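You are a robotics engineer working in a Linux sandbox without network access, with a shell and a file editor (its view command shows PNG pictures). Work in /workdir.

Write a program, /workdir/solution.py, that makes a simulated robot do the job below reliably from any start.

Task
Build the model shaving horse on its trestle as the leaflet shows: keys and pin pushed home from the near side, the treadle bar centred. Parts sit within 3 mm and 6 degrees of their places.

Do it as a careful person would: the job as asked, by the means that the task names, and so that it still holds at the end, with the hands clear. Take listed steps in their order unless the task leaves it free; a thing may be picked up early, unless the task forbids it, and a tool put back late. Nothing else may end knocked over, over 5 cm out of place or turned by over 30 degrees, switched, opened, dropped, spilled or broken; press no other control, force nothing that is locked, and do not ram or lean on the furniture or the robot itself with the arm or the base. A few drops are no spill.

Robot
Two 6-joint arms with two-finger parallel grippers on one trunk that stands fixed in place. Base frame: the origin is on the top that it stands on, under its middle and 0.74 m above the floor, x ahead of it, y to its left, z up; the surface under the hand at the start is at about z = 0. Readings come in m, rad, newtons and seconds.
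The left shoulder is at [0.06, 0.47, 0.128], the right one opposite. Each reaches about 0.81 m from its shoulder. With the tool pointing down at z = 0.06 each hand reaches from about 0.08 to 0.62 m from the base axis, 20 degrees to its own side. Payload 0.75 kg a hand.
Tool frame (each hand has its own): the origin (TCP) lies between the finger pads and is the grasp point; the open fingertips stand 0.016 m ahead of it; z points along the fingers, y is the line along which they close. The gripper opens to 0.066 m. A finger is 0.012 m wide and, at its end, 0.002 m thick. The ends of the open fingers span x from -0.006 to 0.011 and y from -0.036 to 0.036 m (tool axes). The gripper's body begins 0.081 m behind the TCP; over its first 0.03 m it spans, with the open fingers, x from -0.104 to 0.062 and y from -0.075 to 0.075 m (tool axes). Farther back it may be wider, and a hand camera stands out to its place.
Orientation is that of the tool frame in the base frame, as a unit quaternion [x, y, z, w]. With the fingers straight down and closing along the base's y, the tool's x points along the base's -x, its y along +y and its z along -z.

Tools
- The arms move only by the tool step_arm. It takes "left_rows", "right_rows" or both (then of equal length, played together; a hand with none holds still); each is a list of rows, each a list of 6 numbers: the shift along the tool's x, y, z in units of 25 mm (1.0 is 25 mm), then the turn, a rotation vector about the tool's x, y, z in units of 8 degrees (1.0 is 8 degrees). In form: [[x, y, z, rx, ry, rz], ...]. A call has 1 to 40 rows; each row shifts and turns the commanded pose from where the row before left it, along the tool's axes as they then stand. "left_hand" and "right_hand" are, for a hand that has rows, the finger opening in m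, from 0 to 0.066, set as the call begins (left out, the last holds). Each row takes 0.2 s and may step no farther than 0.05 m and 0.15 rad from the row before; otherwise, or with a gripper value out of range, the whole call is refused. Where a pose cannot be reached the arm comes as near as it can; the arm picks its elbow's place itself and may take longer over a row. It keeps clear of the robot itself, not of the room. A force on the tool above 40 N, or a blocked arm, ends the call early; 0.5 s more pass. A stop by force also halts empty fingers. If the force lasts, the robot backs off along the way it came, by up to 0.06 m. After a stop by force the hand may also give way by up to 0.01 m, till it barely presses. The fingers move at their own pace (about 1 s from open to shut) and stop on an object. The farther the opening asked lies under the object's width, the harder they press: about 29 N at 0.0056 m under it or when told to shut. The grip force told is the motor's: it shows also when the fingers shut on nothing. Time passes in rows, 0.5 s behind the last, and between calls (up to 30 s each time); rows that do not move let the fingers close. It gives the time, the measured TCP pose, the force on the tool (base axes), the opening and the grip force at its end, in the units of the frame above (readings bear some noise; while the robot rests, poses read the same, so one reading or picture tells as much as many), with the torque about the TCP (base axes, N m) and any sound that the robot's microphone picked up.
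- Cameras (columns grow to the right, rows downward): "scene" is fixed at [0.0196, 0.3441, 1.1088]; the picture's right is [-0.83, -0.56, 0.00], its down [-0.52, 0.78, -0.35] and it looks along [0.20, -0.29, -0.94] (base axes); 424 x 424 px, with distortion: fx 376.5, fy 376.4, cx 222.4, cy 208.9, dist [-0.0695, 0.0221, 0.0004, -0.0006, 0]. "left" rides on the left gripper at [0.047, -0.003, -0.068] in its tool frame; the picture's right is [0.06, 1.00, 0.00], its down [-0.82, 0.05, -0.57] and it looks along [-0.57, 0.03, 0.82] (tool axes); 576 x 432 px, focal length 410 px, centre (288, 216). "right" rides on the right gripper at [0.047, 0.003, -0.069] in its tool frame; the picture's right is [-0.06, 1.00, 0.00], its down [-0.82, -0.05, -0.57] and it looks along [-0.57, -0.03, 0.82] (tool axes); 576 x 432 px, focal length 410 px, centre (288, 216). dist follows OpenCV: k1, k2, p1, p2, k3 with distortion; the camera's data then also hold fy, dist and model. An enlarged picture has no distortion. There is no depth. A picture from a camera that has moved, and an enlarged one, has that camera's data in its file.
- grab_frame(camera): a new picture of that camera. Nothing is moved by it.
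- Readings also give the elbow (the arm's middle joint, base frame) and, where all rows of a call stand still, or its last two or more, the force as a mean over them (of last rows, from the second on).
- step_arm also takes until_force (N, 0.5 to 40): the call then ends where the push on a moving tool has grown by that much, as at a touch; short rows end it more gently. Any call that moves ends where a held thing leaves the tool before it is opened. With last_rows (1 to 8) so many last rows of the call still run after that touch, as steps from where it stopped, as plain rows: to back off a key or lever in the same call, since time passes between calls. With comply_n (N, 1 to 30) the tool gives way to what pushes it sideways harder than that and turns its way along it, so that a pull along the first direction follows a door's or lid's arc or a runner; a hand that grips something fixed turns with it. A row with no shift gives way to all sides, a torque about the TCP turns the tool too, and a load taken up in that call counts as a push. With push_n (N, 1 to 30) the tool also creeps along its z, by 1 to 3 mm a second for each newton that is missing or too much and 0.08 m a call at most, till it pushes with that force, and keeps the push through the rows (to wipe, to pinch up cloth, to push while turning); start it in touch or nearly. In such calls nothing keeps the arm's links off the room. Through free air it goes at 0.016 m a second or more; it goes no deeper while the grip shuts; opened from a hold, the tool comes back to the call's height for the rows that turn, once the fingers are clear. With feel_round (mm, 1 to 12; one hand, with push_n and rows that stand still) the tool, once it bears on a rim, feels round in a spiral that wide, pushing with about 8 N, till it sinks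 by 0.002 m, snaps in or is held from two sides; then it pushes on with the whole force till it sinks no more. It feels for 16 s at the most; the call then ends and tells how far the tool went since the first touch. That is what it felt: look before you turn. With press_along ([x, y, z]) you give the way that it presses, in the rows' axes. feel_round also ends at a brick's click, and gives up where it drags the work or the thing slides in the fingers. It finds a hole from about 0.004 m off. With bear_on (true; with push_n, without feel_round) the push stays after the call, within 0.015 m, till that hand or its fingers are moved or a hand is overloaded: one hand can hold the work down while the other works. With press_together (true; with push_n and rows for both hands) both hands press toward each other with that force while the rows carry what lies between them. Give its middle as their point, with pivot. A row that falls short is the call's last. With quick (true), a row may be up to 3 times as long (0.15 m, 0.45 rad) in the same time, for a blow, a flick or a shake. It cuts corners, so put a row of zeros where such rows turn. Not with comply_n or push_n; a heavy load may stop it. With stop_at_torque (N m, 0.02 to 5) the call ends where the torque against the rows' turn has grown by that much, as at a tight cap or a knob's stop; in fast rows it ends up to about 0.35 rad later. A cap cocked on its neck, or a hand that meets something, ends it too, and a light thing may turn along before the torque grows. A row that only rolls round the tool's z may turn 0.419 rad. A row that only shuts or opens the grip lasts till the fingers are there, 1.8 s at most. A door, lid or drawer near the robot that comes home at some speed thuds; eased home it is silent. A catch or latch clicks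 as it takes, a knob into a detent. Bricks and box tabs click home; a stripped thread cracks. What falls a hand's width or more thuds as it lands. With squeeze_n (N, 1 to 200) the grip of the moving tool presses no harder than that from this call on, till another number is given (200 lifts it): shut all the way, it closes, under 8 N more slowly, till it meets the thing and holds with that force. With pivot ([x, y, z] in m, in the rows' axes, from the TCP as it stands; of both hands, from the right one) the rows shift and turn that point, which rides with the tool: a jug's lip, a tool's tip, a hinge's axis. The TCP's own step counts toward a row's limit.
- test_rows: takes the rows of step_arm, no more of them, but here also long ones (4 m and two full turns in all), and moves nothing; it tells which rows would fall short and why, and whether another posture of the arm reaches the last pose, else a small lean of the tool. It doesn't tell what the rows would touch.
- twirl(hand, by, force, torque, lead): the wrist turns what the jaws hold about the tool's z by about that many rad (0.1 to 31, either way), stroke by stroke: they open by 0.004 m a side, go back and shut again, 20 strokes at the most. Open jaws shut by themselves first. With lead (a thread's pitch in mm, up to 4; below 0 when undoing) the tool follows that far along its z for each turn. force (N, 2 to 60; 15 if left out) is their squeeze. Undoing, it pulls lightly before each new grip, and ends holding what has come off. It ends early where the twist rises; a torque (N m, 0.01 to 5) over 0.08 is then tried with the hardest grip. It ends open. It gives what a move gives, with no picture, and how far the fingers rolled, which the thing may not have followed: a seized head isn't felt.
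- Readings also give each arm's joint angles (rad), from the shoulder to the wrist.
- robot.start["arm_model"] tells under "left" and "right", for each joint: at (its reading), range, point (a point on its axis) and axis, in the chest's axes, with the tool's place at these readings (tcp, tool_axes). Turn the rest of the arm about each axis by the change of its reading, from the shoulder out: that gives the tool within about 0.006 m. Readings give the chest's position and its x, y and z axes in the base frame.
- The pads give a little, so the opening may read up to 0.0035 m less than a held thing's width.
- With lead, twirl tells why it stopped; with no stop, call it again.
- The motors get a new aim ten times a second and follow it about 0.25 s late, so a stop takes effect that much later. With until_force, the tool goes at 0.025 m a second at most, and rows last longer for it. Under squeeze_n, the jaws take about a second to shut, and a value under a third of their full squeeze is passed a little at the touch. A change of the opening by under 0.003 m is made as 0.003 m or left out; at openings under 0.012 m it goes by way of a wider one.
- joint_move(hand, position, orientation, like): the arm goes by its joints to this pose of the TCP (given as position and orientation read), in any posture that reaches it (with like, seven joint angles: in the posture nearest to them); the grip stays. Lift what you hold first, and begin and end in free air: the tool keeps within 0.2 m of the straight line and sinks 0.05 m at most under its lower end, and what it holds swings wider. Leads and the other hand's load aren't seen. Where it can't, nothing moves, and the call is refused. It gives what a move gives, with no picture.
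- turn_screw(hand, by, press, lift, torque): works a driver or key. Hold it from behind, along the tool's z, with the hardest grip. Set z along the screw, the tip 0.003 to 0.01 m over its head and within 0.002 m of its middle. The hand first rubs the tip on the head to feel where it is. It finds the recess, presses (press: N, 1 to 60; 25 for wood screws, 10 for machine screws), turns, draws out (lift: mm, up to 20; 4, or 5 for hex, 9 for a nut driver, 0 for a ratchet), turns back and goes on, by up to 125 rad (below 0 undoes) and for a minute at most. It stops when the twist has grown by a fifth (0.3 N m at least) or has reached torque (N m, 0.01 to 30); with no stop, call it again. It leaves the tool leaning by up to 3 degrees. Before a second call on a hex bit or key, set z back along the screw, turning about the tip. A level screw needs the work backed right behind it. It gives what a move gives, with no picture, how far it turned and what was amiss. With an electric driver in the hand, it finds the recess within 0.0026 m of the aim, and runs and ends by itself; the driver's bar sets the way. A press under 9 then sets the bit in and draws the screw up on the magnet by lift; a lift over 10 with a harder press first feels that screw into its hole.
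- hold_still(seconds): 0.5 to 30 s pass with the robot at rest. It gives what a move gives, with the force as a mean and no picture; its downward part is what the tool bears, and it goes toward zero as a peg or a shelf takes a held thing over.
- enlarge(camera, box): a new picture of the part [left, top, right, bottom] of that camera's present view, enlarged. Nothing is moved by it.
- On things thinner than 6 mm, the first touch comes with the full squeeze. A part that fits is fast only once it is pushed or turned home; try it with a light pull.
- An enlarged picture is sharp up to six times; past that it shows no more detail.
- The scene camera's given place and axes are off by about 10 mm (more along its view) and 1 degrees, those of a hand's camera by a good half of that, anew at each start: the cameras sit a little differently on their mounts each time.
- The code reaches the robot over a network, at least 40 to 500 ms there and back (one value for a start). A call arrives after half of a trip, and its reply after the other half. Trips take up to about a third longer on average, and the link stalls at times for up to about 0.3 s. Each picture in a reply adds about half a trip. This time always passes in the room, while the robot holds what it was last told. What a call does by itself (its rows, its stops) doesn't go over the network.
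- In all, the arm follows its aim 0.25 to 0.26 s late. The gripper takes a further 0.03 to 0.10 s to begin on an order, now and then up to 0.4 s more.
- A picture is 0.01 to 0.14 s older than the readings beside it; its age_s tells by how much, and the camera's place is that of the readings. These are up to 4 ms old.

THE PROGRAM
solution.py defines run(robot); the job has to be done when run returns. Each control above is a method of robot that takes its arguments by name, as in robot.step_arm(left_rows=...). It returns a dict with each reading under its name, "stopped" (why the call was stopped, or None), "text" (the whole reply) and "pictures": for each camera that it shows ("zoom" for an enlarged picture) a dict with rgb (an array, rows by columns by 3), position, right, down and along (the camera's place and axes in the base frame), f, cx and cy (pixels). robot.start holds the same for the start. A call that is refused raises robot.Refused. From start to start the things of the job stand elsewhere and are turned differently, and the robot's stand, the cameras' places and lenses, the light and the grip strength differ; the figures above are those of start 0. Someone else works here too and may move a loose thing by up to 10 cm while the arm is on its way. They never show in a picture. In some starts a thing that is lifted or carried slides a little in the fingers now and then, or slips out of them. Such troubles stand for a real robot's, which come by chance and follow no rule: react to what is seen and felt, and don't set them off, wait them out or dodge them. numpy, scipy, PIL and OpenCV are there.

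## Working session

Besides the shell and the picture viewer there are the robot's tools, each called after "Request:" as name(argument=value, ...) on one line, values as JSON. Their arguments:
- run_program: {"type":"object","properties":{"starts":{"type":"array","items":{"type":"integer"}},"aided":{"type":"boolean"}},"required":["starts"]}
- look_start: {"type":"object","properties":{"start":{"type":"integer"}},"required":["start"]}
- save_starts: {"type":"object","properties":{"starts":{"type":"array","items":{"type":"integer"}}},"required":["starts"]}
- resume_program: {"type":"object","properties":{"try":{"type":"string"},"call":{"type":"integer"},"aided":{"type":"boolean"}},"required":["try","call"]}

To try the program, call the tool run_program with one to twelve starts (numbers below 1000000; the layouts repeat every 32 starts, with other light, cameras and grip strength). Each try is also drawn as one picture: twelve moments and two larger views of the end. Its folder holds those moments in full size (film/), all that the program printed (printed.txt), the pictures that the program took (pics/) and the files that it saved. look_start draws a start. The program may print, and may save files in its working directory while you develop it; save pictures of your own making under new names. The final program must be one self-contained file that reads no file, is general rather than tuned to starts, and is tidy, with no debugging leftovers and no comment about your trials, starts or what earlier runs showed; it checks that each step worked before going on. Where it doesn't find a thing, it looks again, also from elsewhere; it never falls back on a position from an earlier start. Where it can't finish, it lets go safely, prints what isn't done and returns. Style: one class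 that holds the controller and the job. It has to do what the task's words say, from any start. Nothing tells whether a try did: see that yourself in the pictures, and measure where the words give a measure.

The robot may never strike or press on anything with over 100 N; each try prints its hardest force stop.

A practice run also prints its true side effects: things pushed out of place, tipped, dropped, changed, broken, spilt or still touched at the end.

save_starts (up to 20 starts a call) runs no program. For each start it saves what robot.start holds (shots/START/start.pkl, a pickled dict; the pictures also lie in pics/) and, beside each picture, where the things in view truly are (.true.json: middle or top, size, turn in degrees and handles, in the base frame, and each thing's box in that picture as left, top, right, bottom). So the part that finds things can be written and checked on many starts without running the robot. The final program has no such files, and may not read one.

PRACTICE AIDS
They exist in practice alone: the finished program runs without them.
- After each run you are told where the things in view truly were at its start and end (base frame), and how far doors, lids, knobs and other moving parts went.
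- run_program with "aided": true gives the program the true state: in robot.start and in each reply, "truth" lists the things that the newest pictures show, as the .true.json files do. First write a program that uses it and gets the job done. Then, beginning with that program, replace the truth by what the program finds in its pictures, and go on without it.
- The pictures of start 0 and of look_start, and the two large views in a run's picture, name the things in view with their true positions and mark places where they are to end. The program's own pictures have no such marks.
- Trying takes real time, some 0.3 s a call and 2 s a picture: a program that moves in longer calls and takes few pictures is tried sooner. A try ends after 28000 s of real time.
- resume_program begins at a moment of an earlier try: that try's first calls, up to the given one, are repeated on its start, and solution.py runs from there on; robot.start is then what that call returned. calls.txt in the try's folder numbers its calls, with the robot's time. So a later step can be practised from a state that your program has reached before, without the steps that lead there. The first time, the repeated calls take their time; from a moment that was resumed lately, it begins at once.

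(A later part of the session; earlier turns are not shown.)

```bash
cd /workdir && cat src/c_vision.py src/d_arm.py
```

```text
# ---------------------------------------------------------------- pictures

def lens_of(picture):
    return dict(focal=picture['f'], centre=np.array([picture['cx'], picture['cy']]) - 0.5,
                size=np.array(np.shape(picture['rgb'])[1::-1]))


def make_view(picture):
    """A hand camera's picture, with the camera's pose as given."""
    rgb = np.asarray(picture['rgb'])
    axes = Rotation.from_matrix(np.c_[picture['right'], picture['down'], picture['along']]).as_matrix()
    return Record(rgb=rgb, tone=cv2.GaussianBlur(np.sqrt(rgb.astype(np.float32) + 8), (0, 0), 0.7), **lens_of(picture),
                  frame=pose(picture['position'], axes), blockers=[], balls=None, freedoms=())


def project(view, points):
    """Pixels and depths of points."""
    local = (points - view.frame[:3, 3]) @ view.frame[:3, :3]
    depth = np.maximum(local[..., 2], 0.005)
    return local[..., :2] / depth[..., None] * view.focal + view.centre, depth


def point_at(view, pixels, height):
    """Where the rays of pixels meet the level plane at a height."""
    rays = (pixels - view.centre) / view.focal @ view.frame[:3, :2].T + view.frame[:3, 2]
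    return view.frame[:3, 3] + rays * (height - view.frame[2, 3]) / np.minimum(rays[..., 2:], -0.05)


def in_picture(view, pixels, margin=3):
    return np.all((pixels >= margin) & (pixels < view.size - 1 - margin), axis=-1)


def lookup(image, pixels):
    pixels = pixels.astype(np.float32)
    return cv2.remap(image, pixels[..., 0], pixels[..., 1], cv2.INTER_LINEAR, borderMode=cv2.BORDER_REPLICATE)


def in_sight(eye, points, centres, radii):
    """Which points no ball hides from the eye."""
    lengths = np.linalg.norm(points - eye, axis=1)[:, None]
    along = unit(points - eye) @ (centres - eye).T
    nearest = np.clip(along, 0, lengths)
    return np.all(np.sum((centres - eye) ** 2, 1) - 2 * along * nearest + nearest ** 2 > radii ** 2, 1)


def visible_edges(view, model, frame, others=(), pitch=4.0):
    """Samples of the edges that a model shows in a view, with their normals in the picture."""
    eye = view.frame[:3, 3]
    sight = place(inverse(frame), eye) - model.points
    facing = np.einsum('nkj,nj->nk', model.normals, sight) > 0
    outline = facing[:, 0] != facing[:, 1]
    density = np.linalg.norm(np.cross(model.tangents, sight), axis=1) / np.sum(sight ** 2, 1)
    index = np.flatnonzero((outline | (facing.all(1) & model.sharp))
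                           & (model.rank < density * view.focal * model.spacing / pitch))
    points = place(frame, model.points[index])
    pixels, depth = project(view, points)
    keep = in_picture(view, pixels) & (depth > 0.03)
    for other, other_frame in [(model, frame), *others, *view.blockers]:
        keep[keep] = thickness(other, other_frame, eye, points[keep]) < 0.3 * MM
    if view.balls:
        keep[keep] = in_sight(eye, points[keep], *view.balls)
    index, points, pixels = index[keep], points[keep], pixels[keep]
    along = unit(project(view, points + model.tangents[index] @ frame[:3, :3].T * 0.1 * MM)[0] - pixels)
    return Record(local=model.points[index], pixels=pixels, across=np.c_[-along[:, 1], along[:, 0]],
                  weight=np.where(outline[index], 1.0, 0.5))


def edge_peaks(view, edges, reach, count=4):
    """Offsets and strengths of the strongest picture edges across each sample."""
    steps = np.arange(-reach - 2, reach + 3)
    line = edges.pixels[:, None] + edges.across[:, None] * steps[:, None]
    along = edges.across[:, None, ::-1] * [1.5, -1.5]
    profile = sum(lookup(view.tone, line + side * along) for side in (-1, 0, 1)) / 3
    slope = np.linalg.norm(profile[:, 2:] - profile[:, :-2], axis=2)
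    before, here, after = slope[:, :-2], slope[:, 1:-1], slope[:, 2:]
    strength = np.where((here >= before) & (here > after), here, 0)
    offset = steps[2:-2] + np.clip(0.5 * (before - after) / np.minimum(before - 2 * here + after, -1e-6), -0.5, 0.5)
    best = np.argsort(-strength, 1)[:, :count]
    strength = np.maximum(np.take_along_axis(strength, best, 1) - 0.12, 0)
    return np.take_along_axis(offset, best, 1), strength ** 2 / (strength ** 2 + 0.35 ** 2)


def edge_shifts(view, frame, edges):
    """Where samples are, how far each has moved across its edge, and how a shift moves it further."""
    points = place(frame, edges.local)
    pixels, depth = project(view, points)
    slant = np.sum(edges.across * (pixels - view.centre), 1) / view.focal
    pull = np.c_[edges.across, -slant] @ view.frame[:3, :3].T * (view.focal / depth)[:, None]
    return points, np.sum((pixels - edges.pixels) * edges.across, 1), pull


def freedom(centre, shift, angle, axes=np.eye(3)):
    """A way in which poses may be off: spreads of shifts along, and of turns about, axes through a centre."""
    return Record(centre=np.array(centre), basis=block_diag(axes * shift, axes * angle))


def moved(frame, freedom, amounts):
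    """A pose moved within a freedom by so many of its spreads."""
    twist = freedom.basis @ amounts
    return pose(freedom.centre + twist[:3], turn(twist[3:])) @ shifted(frame, -freedom.centre)


def body(model, frame, *freedoms):
    return Record(model=model, frame=frame, freedoms=freedoms)


def changed(record, **fields):
    return Record(**{**vars(record), **fields})


def fit(views, bodies, others=(), reach=10, start=None):
    """Move bodies and cameras, within their freedoms, till the bodies' edges lie on the pictures' edges.

    Gives the bodies' poses, the moved views, each freedom's covariance, and for each view and body
    how many edge samples are in sight and how many of them found an edge.
    """
    freedoms = list({id(each): each for item in [*views, *bodies] for each in item.freedoms}.values())
    slots = {id(each): slice(6 * k, 6 * k + 6) for k, each in enumerate(freedoms)}
    amounts, spread = np.zeros(6 * len(freedoms)) if start is None else start, reach / 2

    def now(item):
        frame = item.frame
        for each in reversed(item.freedoms):
            frame = moved(frame, each, amounts[slots[id(each)]])
        return frame

    while True:
        last, pairs = spread < 1.0, []
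        hits, totals = np.zeros((2, len(views), len(bodies)))
        solids = [(item.model, now(item)) for item in bodies]
        for (v, view), k in itertools.product(enumerate(views), range(len(bodies))):
            view = changed(view, frame=now(view))
            edges = visible_edges(view, *solids[k], [*others, *solids[:k], *solids[k + 1:]])
            if len(edges.local):
                pairs.append((v, k, edges) + edge_peaks(view, edges, int(2 * spread) + 2))
        for _ in range(5):
            information, push = np.eye(len(amounts)), -amounts
            cameras, frames = [changed(view, frame=now(view)) for view in views], [now(item) for item in bodies]
            for v, k, edges, offsets, strengths in pairs:
                points, shifts, pull = edge_shifts(cameras[v], frames[k], edges)
                rows = np.zeros((len(points), len(amounts)))
                for sign, item in ((1, bodies[k]), (-1, views[v])):
                    for each in item.freedoms:
                        rows[:, slots[id(each)]] += sign * np.c_[pull, np.cross(points - each.centre, pull)] @ each.basis
                misses = offsets - shifts[:, None]
                likely = strengths * np.exp(-0.5 * (misses / spread) ** 2)
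                likely *= edges.weight[:, None] / (likely.sum(1, keepdims=True) + 0.25) * 0.3 / spread ** 2
                information += rows.T @ (rows * likely.sum(1)[:, None])
                push = push + rows.T @ np.sum(likely * misses, 1)
                hits[v, k] = edges.weight @ np.max(strengths * np.exp(-0.5 * (misses / 1.2) ** 2), 1)
                totals[v, k] = edges.weight.sum()
            amounts = amounts + np.linalg.solve(information, push)
            spread = max(0.8, spread * 0.87)
        if last:
            covariance = np.linalg.inv(information)
            share = hits.sum() / max(totals.sum(), 5)
            return Record(frames=[now(item) for item in bodies], views=[changed(view, frame=now(view)) for view in views],
                          covariances=[each.basis @ covariance[slots[id(each)], slots[id(each)]] @ each.basis.T
                                       for each in freedoms],
                          amounts=amounts, hits=hits, shares=hits.sum(0) / np.maximum(totals.sum(0), 5), share=share,
                          merit=hits.sum() * share - 0.25 * amounts @ amounts)


def best_fit(views, bodies, others=(), reach=10, tries=1, enough=1.0):
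    """The best of several fits that begin at poses strewn within the freedoms, or the first that is good enough."""
    random, best = np.random.default_rng(1), fit(views, bodies, others, reach)
    for attempt in range(1, tries):
        if best.share >= enough:
            break
        start = best.amounts * (attempt % 2) + random.uniform(0.2, 1.2) * random.normal(size=len(best.amounts))
        best = max(best, fit(views, bodies, others, reach, start), key=lambda result: result.merit)
    return best


# ---------------------------------------------------------------- the arms

HANDS = ('left', 'right')
JOINT_SLOTS = [0, 1, 3, 4, 5, 6]
JOINT_LIMITS = np.array([[-1.08, -1.0, 0.4, -2.6, 0.25, -2.95], [1.315, 1.16, 2.8, 2.6, 2.16, 2.95]])
UPPER_ARM, FOREARM, HAND_LENGTH = np.array([0.05955, 0.0, 0.3]), 0.3, 0.19974
WRIST_TO_TOOL = np.array([[0.0, 0, 1], [0, 1, 0], [-1, 0, 0]])
WIDE_OPEN, FINGER_TIP = 0.066, 0.016
NEAR_RIGHT_CORNER = (-0.04, -0.61)
SURVEY_PLACES = ((0.3, 0.4), (0.53, 0.42), (0.53, 0.14), (0.33, 0.0), (0.14, 0.17))
# Dip, distance, swing, roll and sideways aim of the views of the trestle that each arm is calibrated with.
TRESTLE_VIEWS = ((80, 0.33, 0, 0, 0.08), (50, 0.38, 30, 40, 0.08), (50, 0.38, -30, -40, 0),
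                 (90, 0.3, 0, 70, -0.03), (70, 0.3, 0, -70, 0.05), (35, 0.45, 0, 0, 0))
STANDOFF, HEADROOM, LIFT, RETREAT = 0.014, 0.008 * Z, 0.04 * Z, at(z=-40)

# Balls (x, y, z and radius) that cover the upper arm, the forearm and the hand without its fingers.
UPPER_BALLS = MM * np.array([[0, 0, 120, 32], [0, 0, 180, 32], [0, 0, 240, 35], [5, 0, 295, 42], [60, 0, 300, 48]])
FORE_BALLS = MM * np.array([[x, 0, 0, 32] for x in (70, 110, 150)] + [[x, 0, 0, 45] for x in (200, 250, 300)])
HAND_BALLS = MM * np.array([[0, y, -85, 24] for y in range(-60, 61, 20)] + [
    [-8, 0, -115, 36], [50, 0, -82, 15], [32, 0, -85, 8], [-88, -8, -120, 31], [-88, 8, -120, 31],
    [-52, 0, -126, 18], [-5, 0, -155, 40]])


def read_tool(reply, hand):
    return pose(reply[f'{hand}_position'], Rotation.from_quat(reply[f'{hand}_orientation']).as_matrix())


def link_frames(chain, joints):
    """Poses of the turret, upper arm, forearm, rolled forearm, wrist and tool."""
    angles = np.moveaxis(joints + chain.offsets, -1, 0)
    links = [pose(rotation=spin(Z, chain.side * angles[0])), pose(rotation=spin(Y, angles[1])),
             pose(UPPER_ARM, spin(Y, angles[2] - np.pi / 2)), pose(rotation=spin(X, chain.side * angles[3])),
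             pose(X * FOREARM, spin(Y, angles[4])),
             pose(X * HAND_LENGTH, spin(X, chain.side * angles[5]) @ WRIST_TO_TOOL) @ chain.flange]
    return list(itertools.accumulate(links, np.matmul, initial=chain.base))[1:]


def tool_at(chain, joints):
    return link_frames(chain, joints)[-1]


def tool_rates(chain, joints):
    """The tool's twist for a unit turn of each joint, as columns."""
    return twist_between(tool_at(chain, joints), tool_at(chain, joints + 1e-5 * np.eye(6))).T / 1e-5


def joints_for(chain, tool):
    """The joint angles, elbow up and wrist bent down, for tool poses; NaN where they are too far."""
    tool = inverse(chain.base) @ tool @ inverse(chain.flange)
    wrist = tool[..., :3, 3] - tool[..., :3, 2] * HAND_LENGTH
    span, upper = np.linalg.norm(wrist, axis=-1), np.linalg.norm(UPPER_ARM)
    span = np.where((span > 0.05) & (span < upper + FOREARM), span, np.nan)
    crank = np.arctan2(UPPER_ARM[0], UPPER_ARM[2])
    heading = np.arctan2(wrist[..., 1], wrist[..., 0])
    lean = (np.arctan2(np.hypot(wrist[..., 0], wrist[..., 1]), wrist[..., 2]) - crank
            - np.arccos((span ** 2 + upper ** 2 - FOREARM ** 2) / (2 * span * upper)))
    bend = np.arccos((span ** 2 - upper ** 2 - FOREARM ** 2) / (2 * upper * FOREARM)) + crank
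    rest = spin(Y, np.pi / 2 - lean - bend) @ spin(Z, -heading) @ tool[..., :3, :3] @ WRIST_TO_TOOL.T
    roll, twist = np.arctan2(rest[..., 1, 0], -rest[..., 2, 0]), np.arctan2(rest[..., 0, 1], rest[..., 0, 2])
    nod = np.arccos(np.clip(rest[..., 0, 0], -1, 1))
    angles = [chain.side * heading, lean, bend, chain.side * roll, nod, chain.side * twist]
    return np.stack(angles, -1) - chain.offsets


def joint_room(joints):
    """How far postures are from the nearest joint limit; below zero where they cannot be taken."""
    return np.nan_to_num(np.minimum(joints - JOINT_LIMITS[0], JOINT_LIMITS[1] - joints).min(-1), nan=-1.0)


def wrist_radius(joints):
    """How far the wrist stands out from the turret's axis."""
    lean, bend = joints[..., 1], joints[..., 2]
    return UPPER_ARM[0] * np.cos(lean) + UPPER_ARM[2] * np.sin(lean) + FOREARM * np.sin(lean + bend)


def hand_axes(heading, pitch=0.0, roll=0.0):
    """Tool axes with the camera looking toward a heading and the fingers leaning that way by pitch."""
    return spin(Z, heading) @ spin(X, roll) @ spin(Y, -pitch) @ np.diag([-1.0, 1, -1])


def finger_balls(gap):
    """Balls that cover both fingers at an opening."""
    rows = ((15, 4, 1, 0), (9, 5, 1.8, 0.3), (2, 5.8, 2.8, 0.7), (-7, 7, 4.2, 1), (-18, 8.5, 6, 1.5),
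            (-32, 10, 8.5, 2), (-50, 16, 12, 1), (-66, 10, 13, 1))
    return MM * np.array([[across * half, side * (gap / MM / 2 + radius + toe), z, radius]
                          for z, half, radius, toe in rows for across in (-1, 0, 1) for side in (-1, 1)])


def arm_balls(chain, joints, tool_balls):
    """Centres and radii of the balls on an arm: the upper arm's first, the tool's last."""
    frames = link_frames(chain, joints)
    sets = [(frames[1], UPPER_BALLS), (frames[2], FORE_BALLS), (frames[5], tool_balls)]
    return (np.concatenate([place(frame, balls[:, :3]) for frame, balls in sets], -2),
            np.concatenate([balls[:, 3] for _, balls in sets]))


def box(low, high, frame=np.eye(4), skin=0.0):
    """An obstacle between two corners of a frame, grown on all sides by a skin."""
    low, high = np.asarray(low, float), np.asarray(high, float)
    return Record(back=inverse(frame @ pose((low + high) / 2)), half=(high - low) / 2, skin=skin)


def box_distances(boxes, points, horizon=0.1):
    """Each point's distance from the nearest box, up to a horizon; below zero inside."""
    flat = points.reshape(-1, 3)
    nearest = np.full(len(flat), horizon)
    for obstacle in boxes if len(flat) else ():
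        beyond = np.abs(place(obstacle.back, flat)) - obstacle.half
        farthest = np.maximum(np.maximum(beyond[:, 0], beyond[:, 1]), beyond[:, 2])
        close = np.flatnonzero(farthest - obstacle.skin < nearest)
        outside = np.linalg.norm(np.maximum(beyond[close], 0), axis=1)
        nearest[close] = np.minimum(nearest[close], np.where(outside > 0, outside, farthest[close]) - obstacle.skin)
    return nearest.reshape(points.shape[:-1])


def ball_distances(points, centres, radii):
    """Each point's distance from the nearest ball."""
    return (cdist(points.reshape(-1, 3), centres) - radii).min(1).reshape(points.shape[:-1])


def free_room(chain, postures, tool_balls, boxes, beside=None, padding=0.0):
    """For each posture, the least distance from an arm to boxes, to itself and to balls beside it.

    All but the fingers count as thicker by the padding.
    """
    centres, radii = arm_balls(chain, postures, tool_balls)
    distances = box_distances(boxes, centres)
    if beside:
        distances = np.minimum(distances, ball_distances(centres, *beside) - 0.015)
    distances[..., :len(UPPER_BALLS) + len(FORE_BALLS) + len(HAND_BALLS)] -= padding
    own = np.linalg.norm(centres[..., -len(tool_balls):, None, :] - centres[..., None, :3, :], axis=-1).min(-1) - 0.05
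    return np.minimum((distances - radii).min(-1), (own - tool_balls[:, 3]).min(-1))


def line_of(start, end, step):
    """Evenly spaced postures after start, up to end."""
    count = int(np.abs(end - start).max() / step) + 1
    return start + (end - start) * (np.arange(1, count + 1) / count)[:, None]


def find_path(start, goal, is_free, random, rounds=400):
    """Corner postures of a free way between two postures, found by growing a tree from each; or None."""
    def free_part(a, b):
        line = line_of(a, b, 0.04)
        return line[:np.argmin(np.r_[is_free(line), False])]

    def joined(a, b):
        return is_free(line_of(a, b, 0.04)).all()

    if joined(start, goal):
        return [goal]
    trees = [[[start]], [[goal]]]
    weights = np.array([1, 1, 1, 0.4, 0.5, 0.3])
    for attempt in range(rounds):
        spread = 0.25 + attempt / rounds
        aim = start + (goal - start) * random.uniform(-0.1, 1.1, 6) + random.normal([0, -0.25, -0.1, 0, 0, 0], spread)
        aim = np.clip(aim, *JOINT_LIMITS)
        branches = {}
        for k in (attempt % 2, 1 - attempt % 2):
            branch = min(trees[k], key=lambda way: np.abs((way[-1] - aim) * weights).sum())
            grown = free_part(branch[-1], aim)
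            if len(grown) < 2:
                break
            branches[k] = branch + [grown[-1]]
            trees[k] += [branch + [grown[len(grown) // 2]], branches[k]]
            aim = grown[-1]
        if len(branches) == 2 and np.allclose(branches[0][-1], branches[1][-1]):
            corners, path = branches[0] + branches[1][-2::-1], [start]
            while len(corners) > 1:
                far = next((k for k in range(len(corners) - 1, 1, -1) if joined(corners[0], corners[k])), 1)
                corners = corners[far:]
                path.append(corners[0])
            return path[1:]
    return None


def grip_set(tools, widths, costs):
    """Ways to hold a part: the tool's poses in its frame, the fingers' gaps on it, and how poor each hold is."""
    return Record(tools=np.array(tools), widths=np.array(widths), costs=np.array(costs))


def some_grips(grips, which):
    return grip_set(grips.tools[which], grips.widths[which], grips.costs[which])


@functools.cache
def grips_on(name, askew=False):
    """The grips that lie flat on a part's faces, or else some that are askew and will only do to carry it."""
    kind = next(each for each in KIT if each.name == name)
    boxes, random, grips = [box(*ends) for ends in kind.model.bounds], np.random.default_rng(2), []
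    for (point, axis, width, cost), side in itertools.product(kind.grips, (1, -1)):
        angles, backs = np.reshape(np.meshgrid(np.arange(0, 360, 7.5) * DEG, np.array([0, 7, 10.5, 13]) * MM), (2, -1))
        angles, backs = (np.tile(values, 60 if askew else 1) for values in (angles, backs))
        skews, slides = askew * random.normal(0, [[[15 * DEG]], [[0.2 * kind.model.radius]]], (2, len(angles), 3)) * (1 - axis)
        along = spin(axis, angles) @ np.roll(axis, 1)
        across = np.broadcast_to(side * axis, along.shape)
        axes = Rotation.from_rotvec(skews).as_matrix() @ np.stack([np.cross(across, along), across, along], -1)
        tools = pose(np.multiply(point, MM) + slides - axes[..., 2] * backs[:, None], axes)
        slant = np.linalg.norm(skews, axis=1)
        widths = np.round((width + 10 * np.sin(slant)) / np.cos(slant)) * MM
        toes = place(tools, [[0, 0, FINGER_TIP - 3 * MM]]) + axes[:, None, :, 1] * (0.49 * width * MM / np.cos(slant))[:, None, None] * [[-1], [1]]
        keep = (box_distances(boxes, toes) < 0).all(1) & (widths < WIDE_OPEN - 4 * MM) & (slant < 35 * DEG)
        for each in np.unique(widths[keep]):
            balls, chosen = np.r_[HAND_BALLS + [0, 0, 0, 8 * MM], finger_balls(each + 2 * MM)], keep & (widths == each)
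            keep[chosen] = np.all(box_distances(boxes, place(tools[chosen], balls[:, :3])) > balls[:, 3], 1)
        costs = cost + 0.7 * (backs / 0.013) ** 3 + 4 * slant + 20 * np.linalg.norm(slides, axis=1)
        grips.append((tools[keep], widths[keep], costs[keep]))
    return grip_set(*map(np.concatenate, zip(*grips)))


def opening_for(width):
    return min(width + 12 * MM, WIDE_OPEN)
```

```bash
cd /workdir && cat src/f_class.py src/i_measure.py
```

```text
# ---------------------------------------------------------------- the controller and the job

class HorseBuilder:
    """Drives both arms, keeps track of where everything is, and builds the model."""

    def __init__(self, robot):
        self.robot = robot
        self.random = np.random.default_rng(0)
        self.arms = [self.new_arm(name, side) for name, side in zip(HANDS, (-1, 1))]
        self.things = [Record(kind=each, frame=None, state='loose', failures=0) for each in KIT]
        self.trestle = self.things[0]
        self.built = [self.trestle]
        self.walls = np.array([0.62, 0.555])
        self.unexplored = [box((0.2, -2, 0), (2, 2, 0.2)), box((-1, -0.33, 0), (2, 0.33, 0.2)),
                           box((0.49, -2, 0), (2, 0.2, 0.27))]
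        self.take_readings(robot.start, True)

    # ------------------------------------------------------------ moving

    def new_arm(self, name, side):
        drawn = Record(side=side, base=pose((0.06, -side * 0.47, 0.128)), offsets=np.zeros(6), flange=np.eye(4))
        arm = Record(name=name, side=side, drawn=drawn, chain=changed(drawn, flange=at(x=3.3)), fix=np.eye(4),
                     load=None, way=np.ones(6), opening=WIDE_OPEN, sightings=[])
        arm.mount = inverse(read_tool(self.robot.start, name) @ arm.chain.flange) @ make_view(
            self.robot.start['pictures'][name]).frame
        return arm

    def take_readings(self, reply, reset):
        for arm in self.arms:
            tool, joints = read_tool(reply, arm.name), np.array(reply[f'{arm.name}_joint angles'])[JOINT_SLOTS]
            rates, miss = tool_rates(arm.drawn, joints)[:3], tool[:3, 3] - tool_at(arm.drawn, joints)[:3, 3]
            arm.joints = joints + rates.T @ np.linalg.solve(rates @ rates.T + 0.04 * np.eye(3), miss)
            arm.gap = reply[f'{arm.name}_finger_gap']
            if reset:
                arm.command, arm.aim = tool, arm.joints

    @staticmethod
    def tool(arm):
        """Where an arm's tool truly is, as far as is known."""
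        return arm.fix @ tool_at(arm.chain, arm.joints)

    @staticmethod
    def posture(arm, tool):
        return joints_for(arm.chain, inverse(arm.fix) @ tool)

    def other(self, arm):
        return self.arms[arm is self.arms[0]]

    @staticmethod
    def lag(arm, joints):
        """By how much friction and weight leave each joint off its command, the way that it last moved."""
        reach = np.linalg.norm(place(inverse(arm.drawn.base) @ tool_at(arm.drawn, joints), -0.08 * Z)[:2])
        return np.where(arm.way < 0, [0.003, 0.012 + 0.06 * reach, 0.015, 0.003, 0.003, 0.003],
                        [-0.003, 0.002, -0.004, -0.003, -0.003, -0.003])

    def follow(self, arm, postures, opening=None, rest=2, **options):
        """Lead an arm through postures, one to a row, allowing for its joints' friction; gives why it stopped."""
        rows = []
        for joints in postures:
            change = joints - arm.aim
            arm.way = np.where(np.abs(change) > 1e-4, np.sign(change), arm.way)
            arm.aim = joints
            twist = twist_between(arm.command, tool_at(arm.drawn, joints - self.lag(arm, joints)))
            count = int(max(np.linalg.norm(twist[:3]) / 0.049, np.linalg.norm(twist[3:]) / 0.147)) + 1
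            for _ in range(count):
                back = arm.command[:3, :3].T
                rows.append(np.r_[back @ twist[:3] / 0.025, back @ twist[3:] / (8 * DEG)] / count)
                arm.command = nudged(arm.command, twist / count)
        rows += [np.zeros(6)] * rest
        if opening is not None:
            arm.opening = options[f'{arm.name}_hand'] = float(np.clip(opening, 0, WIDE_OPEN))
        for batch in np.array_split(rows, (len(rows) + 39) // 40):
            reply = self.robot.step_arm(**{f'{arm.name}_rows': batch.tolist()}, **options)
            self.take_readings(reply, bool(reply['stopped']))
            if reply['stopped']:
                return reply['stopped']
            if 'out of reach' in reply['text']:
                self.renew_command(arm)
                return 'out of reach'
        return None

    def glide(self, arm, tool, pace=0.008):
        """Move a tool straight to a pose, by what it lacks of it; tells whether nothing stopped it."""
        start = self.tool(arm)
        twist = twist_between(start, tool)
        count = int(max(np.linalg.norm(twist[:3]) / pace, np.linalg.norm(twist[3:]) / 0.04)) + 1
        changes = self.posture(arm, np.array([nudged(start, twist * (k + 1) / count) for k in range(count)])) - arm.joints
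        if not np.abs(changes).max() < 1.5:
            return False
        changes[:, (np.abs(changes).max(0) < 0.0015) & (changes[-1] * arm.way < 0)] = 0
        return not self.follow(arm, arm.joints + np.clip(arm.aim - arm.joints, -0.03, 0.03) + changes)

    def settle(self, arm, tool, within=1.2 * MM):
        """Glide to a pose and correct what the joints' friction leaves over."""
        for _ in range(3):
            if not self.glide(arm, tool):
                return False
            if gap_between(self.tool(arm), tool)[0] < within:
                break
        return True

    def relax(self, arm):
        """Stop pressing on whatever holds an arm up."""
        arm.aim = arm.joints
        self.follow(arm, [arm.joints])

    def set_fingers(self, arm, opening):
        self.follow(arm, [], opening, 7)

    def renew_command(self, arm):
        """Command an arm to where it is, so that its command is known again."""
        arm.aim, arm.command = arm.joints, tool_at(arm.drawn, arm.joints - self.lag(arm, arm.joints))
        try:
            self.take_readings(self.robot.joint_move(
                hand=arm.name, position=arm.command[:3, 3].tolist(),
                orientation=Rotation.from_matrix(arm.command[:3, :3]).as_quat().tolist()), False)
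        except self.robot.Refused:
            pass

    def standing(self, without=()):
        """The things whose places are known and that are not in a hand."""
        return [thing for thing in self.things
                if thing.frame is not None and thing.state != 'held' and not any(thing is t for t in without)]

    def obstacles(self, without=()):
        """Boxes for the room, the robot's fixed parts and the things that stand about."""
        front, left = self.walls
        boxes = [box((-2, -2, -1), (2, 2, -1.5 * MM)), box((front, -2, 0), (2, 2, 2)), box((-2, left, 0), (2, 2, 2)),
                 box((-0.02, -0.02, 0), (0.02, 0.02, 1)), box((-0.05, -0.05, 0), (0.05, 0.05, 0.07)),
                 box((0.35, -2, 0), (2, -0.62, 0.3)), box((-1, -2, 0), (2, -0.6, 0.06)), *self.unexplored]
        for base in (arm.drawn.base for arm in self.arms):
            boxes += [box(-0.108 * Z, -0.108 * Z, base, 0.119), box(-0.1 * Z, -0.013 * Z, base, 0.065),
                      box((-0.2, -0.06, -0.128), (0, 0.06, -0.045), base)]
        return boxes + [box(*ends, thing.frame) for thing in self.standing(without) for ends in thing.kind.model.bounds]

    @staticmethod
    def tool_balls(arm):
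        """Balls that cover a hand and what it holds, in the tool's frame."""
        balls = [HAND_BALLS, finger_balls(arm.gap)]
        if arm.load:
            balls.append(np.c_[place(arm.grip, arm.load.kind.balls[:, :3]), arm.load.kind.balls[:, 3]])
        return np.concatenate(balls)

    def balls(self, arm, joints=None):
        return arm_balls(arm.chain, arm.joints if joints is None else joints, self.tool_balls(arm))

    def travel(self, arm, goal, opening=None):
        """Take an arm to a posture through free air; tells whether it got there."""
        boxes, balls, beside = self.obstacles(), self.tool_balls(arm), self.balls(self.other(arm))
        if opening is not None:
            balls = np.r_[balls, finger_balls(opening)]
        ends = np.array([arm.joints, goal])
        if not np.isfinite(ends).all():
            return False
        rooms = free_room(arm.chain, ends, balls, boxes, beside)

        def is_free(postures):
            nearness = np.abs(postures[:, None] - ends).max(-1)
            wanted = np.minimum(0.025, (rooms - 0.003 + 0.06 * nearness).min(1))
            return (free_room(arm.chain, postures, balls, boxes, beside) > wanted) & (wrist_radius(postures) > 0.1)

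        path = find_path(arm.joints, goal, is_free, self.random)
        if path is None:
            return False
        arm.aim, arm.fix = arm.joints, np.eye(4)
        return not self.follow(arm, np.concatenate([line_of(a, b, 0.08) for a, b in zip([arm.joints] + path, path)]), opening)

    def park(self, arm):
        return self.travel(arm, joints_for(arm.chain, pose((0.33, -arm.side * 0.38, 0.33), hand_axes(arm.side * 20 * DEG, 25 * DEG))))

    # ------------------------------------------------------------ looking

    def look(self, arm, point=None, radius=None):
        """A view from an arm's camera, enlarged to a ball round a point if one is given."""
        camera = self.tool(arm) @ arm.mount
        if point is None:
            picture = self.robot.grab_frame(camera=arm.name)['pictures'][arm.name]
        else:
            whole = Record(frame=camera, **lens_of(self.robot.start['pictures'][arm.name]))
            pixel, depth = project(whole, point)
            half = np.clip(radius / depth * whole.focal / whole.size[1], 1 / 12, 0.5) * whole.size
            pixel = np.clip(pixel, half, whole.size - half)
            picture = self.robot.enlarge(camera=arm.name, box=[int(v) for v in (*(pixel - half), *(pixel + half))])
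            picture = picture['pictures']['zoom']
        return self.placed(changed(make_view(picture), arm=arm, arms=[changed(each) for each in self.arms]))

    def placed(self, view):
        """A view with its camera and both hands where the arms' models put them when it was taken."""
        then = [changed(each, chain=arm.chain) for each, arm in zip(view.arms, self.arms)]
        own, other = then if view.arm is self.arms[0] else then[::-1]
        return changed(view, frame=self.tool(own) @ view.arm.mount, joints=own.joints,
                       blockers=[(fingers(each.gap), self.tool(each)) for each in then],
                       balls=arm_balls(other.chain, other.joints, HAND_BALLS))

    def viewpoints(self, arm, point, grid, beside):
        """Which of the rows of heading, dip, distance and roll let an arm's camera face a point.

        Gives their numbers, the camera's poses and the postures.
        """
        axes = spin(Z, grid[:, 0]) @ spin(Y, grid[:, 1]) @ spin(X, grid[:, 3])
        cameras = pose(point - axes[:, :, 0] * grid[:, 2:3], axes @ np.c_[Y, Z, X] @ spin(X, -5 * DEG))
        postures = joints_for(arm.chain, cameras @ inverse(arm.mount))
        keep = (joint_room(postures) > 0.03) & (wrist_radius(postures) > 0.11)
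        keep[keep] = free_room(arm.chain, postures[keep], self.tool_balls(arm), self.obstacles(), beside) > 0.025
        return np.flatnonzero(keep), cameras[keep], postures[keep]

    def watch(self, arm, point, dip, distance, swings=(0.0,), roll=0.0, subject=None):
        """Point an arm's camera at a point, as nearly in one of the wished ways as there is room for.

        Swings are headings, counted from the arm's own toward the point. Only the subject may stand in the way.
        """
        offsets = np.array(list(itertools.product(np.arange(-60, 61, 20) * DEG, np.arange(-30, 31, 10) * DEG,
                                                  distance * np.array([0, -0.15, 0.15, 0.35]), np.arange(-150, 181, 30) * DEG)))
        grid = np.concatenate([offsets + [self.heading(arm, point) + swing, dip, distance, roll] for swing in swings])
        numbers, cameras, postures = self.viewpoints(arm, point, grid, self.balls(self.other(arm)))
        costs = np.abs(offsets[numbers % len(offsets)]) @ [0.4, 1, 1 / distance, 0.12]
        for model, frame in self.solids([subject]) if subject else ():
            costs += thickness(model, frame, point, cameras[:, :3, 3]) > 0
        return any(self.travel(arm, postures[k]) for k in np.argsort(costs)[:3])

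    @staticmethod
    def heading(arm, point):
        return np.arctan2(*(point - arm.drawn.base[:3, 3])[1::-1])

    # ------------------------------------------------------------ measuring hands, parts and the model against each other

    def arm_freedom(self, arm, scale=1.0):
        return freedom(self.tool(arm)[:3, 3], 3 * MM * scale, 1 * DEG * scale)

    def grip_freedom(self, arm, scale=1.0):
        tool = self.tool(arm)
        return freedom(tool[:3, 3], np.multiply([2, 0.6, 2], MM * scale), np.multiply([1, 2.5, 1], DEG * scale), tool[:3, :3])

    def anew(self, view):
        """A view of the resting arms, placed by what is now known of them."""
        return self.placed(changed(view, arms=self.arms))

    def locate(self, thing, view, frame):
        """Fit a resting part near a pose to a view; the result also tells how to fix the arm, and if the part is there."""
        model, view = thing.kind.model, self.anew(view)
        level = min(np.abs(frame[2, :3] - rest[2, :3]).max() for rest in thing.kind.rests) < 0.06 or len(thing.kind.same) > 2
        rest = resting_freedom(model, frame, 3 * MM, 3 * DEG, 0.5 * MM, (0.5 if level else 3) * DEG)
        error = self.arm_freedom(view.arm)
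        reach = int(np.clip(4 * MM * view.focal / project(view, rest.centre)[1], 10, 22))
        result = best_fit([view], [body(model, frame, error, rest)], self.solids([thing]), reach, 8, 0.75)
        fix = inverse(moved(np.eye(4), error, result.amounts[:6]))
        found = fix @ result.frames[0]
        colour = agreement([(view, self.signs([view], [thing])[0])], model, result.frames[0])
        return changed(result, frames=[found], fix=fix, colour=colour, there=result.share > 0.4 and colour > 0.25)

    def fit_grip(self, arm, view):
        """Measure how a part lies in a hand, from that hand's own view."""
        view, best = self.anew(view), None
        for scale, reach, tries in ((1, 12, 3), (4, 22, 12)):
            held = body(arm.load.kind.model, self.tool(arm) @ arm.grip, self.grip_freedom(arm, scale))
            result = best_fit([view], [held], (), reach, tries, arm.grip_share)
            best = result if best is None or result.merit > 1.05 * best.merit else best
            if best.share >= arm.grip_share:
                break
        arm.grip, arm.grip_share = inverse(self.tool(arm)) @ best.frames[0], min(0.9 * best.share, 0.7)

    def assembly(self, count):
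        """Bodies for the trestle and the first parts on it, each at its seat and with its play."""
        frame = self.trestle.frame
        bodies = [body(TRESTLE.model, frame, resting_freedom(TRESTLE.model, frame, 1 * MM, 0.3 * DEG))]
        for step in LEAFLET_STEPS[:count]:
            parent = bodies[step.on]
            frame = parent.frame @ step.seat
            play = freedom(place(frame, step.kind.model.middle), step.play[:3], step.play[3:], parent.frame[:3, :3])
            bodies.append(body(step.kind.model, frame, *parent.freedoms, play))
        return bodies

    def fit_camera(self, view):
        """Fix an arm by how its camera sees what is built; tells whether that was recognised."""
        view, error = self.anew(view), self.arm_freedom(view.arm, 1.3)
        bodies = [body(thing.kind.model, thing.frame, error) for thing in self.built]
        result = best_fit([view], bodies, self.solids(self.built), 16, 10, 0.65)
        if result.share > 0.42:
            view.arm.fix = inverse(moved(np.eye(4), error, result.amounts)) @ view.arm.fix
        return result.share > 0.42

    def fit_all(self, thing, views):
        """Fit both hands, what is built and one more part, held or not, to views; tells whether all was recognised."""
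        views = [changed(self.anew(view), freedoms=[self.arm_freedom(view.arm, 0.7)]) for view in views]
        bodies, holder = self.assembly(len(self.built) - 1), next((view for view in views if view.arm.load), None)
        if holder:
            arm = holder.arm
            bodies.append(body(thing.kind.model, self.tool(arm) @ arm.grip, *holder.freedoms, self.grip_freedom(arm, 0.6)))
        else:
            bodies.append(body(thing.kind.model, thing.frame, freedom(place(thing.frame, thing.kind.tip), 1.5 * MM, 1.5 * DEG)))
        result = best_fit(views, bodies, self.solids([*self.built, thing]), 6, 3, 0.6)
        if min(result.share, result.shares[-1]) < 0.4:
            return False
        for view, fitted in zip(views, result.views):
            view.arm.fix = fitted.frame @ inverse(view.frame) @ view.arm.fix
        for each, frame in zip([*self.built, thing], result.frames):
            each.frame = frame
        if holder:
            arm.grip = inverse(self.tool(arm)) @ thing.frame
        return True

    def measure(self, arm, thing, focus):
        """Measure a part against what is built, from the hand at work and from the one that looks on."""
        views = [self.look(arm), self.look(self.other(arm), focus, 55 * MM)]
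        if arm.load:
            self.fit_grip(arm, views[0])
        for view in views:
            if gap_between(view.arm.fix, np.eye(4))[0] == 0:
                self.fit_camera(view)
        return self.fit_all(thing, views) or (all([self.fit_camera(view) for view in views]) and self.fit_all(thing, views))

    def look_on(self, worker, thing, step, focus, poses):
        """Bring the free arm's camera to where it best shows a held part meet its place, clear of the part's poses."""
        arm, tools = self.other(worker), poses @ inverse(worker.grip)
        postures = np.r_[joints_for(worker.chain, np.r_[tools, tools[-1:] @ RETREAT]), worker.joints[None]]
        centres, radii = self.balls(worker, postures[np.isfinite(postures).all(1)])
        grid = np.array(list(itertools.product(np.arange(0, 360, 20) * DEG, np.array([5, 15, 28, 42, 58]) * DEG,
                                               (0.17, 0.23, 0.31, 0.42), np.arange(-150, 181, 30) * DEG)))
        numbers, cameras, stands = self.viewpoints(arm, focus, grid, (centres.reshape(-1, 3), np.tile(radii, len(centres))))
        own_sight = unit(focus - (tools[1] @ worker.mount)[:3, 3])
        costs = 1.2 * np.abs(unit(focus - cameras[:, :3, 3]) @ own_sight) + 3 * grid[numbers, 2] + 0.03 / joint_room(stands)
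        order = np.argsort(costs)
        order = order[np.sort(np.unique(numbers[order] // 12, return_index=True)[1])][:70]
        target, others = self.built[step.on], self.solids([thing])
        for k in order:
            view = Record(frame=cameras[k], focal=grid[numbers[k], 2] * 100 / (30 * MM), centre=np.full(2, 100), size=np.full(2, 200),
                          blockers=[(fingers(worker.gap), tools[1]), (fingers(arm.gap), cameras[k] @ inverse(arm.mount))],
                          balls=arm_balls(worker.chain, postures[1], HAND_BALLS))
            for model, frame, rest in ((thing.kind.model, poses[1], others),
                                       (target.kind.model, target.frame, self.solids([thing, target]) + [(thing.kind.model, poses[1])])):
                costs[k] += 50 / (len(visible_edges(view, model, frame, rest).local) + 12)
        return any(self.travel(arm, stands[k]) for k in order[np.argsort(costs[order])][:4])
```

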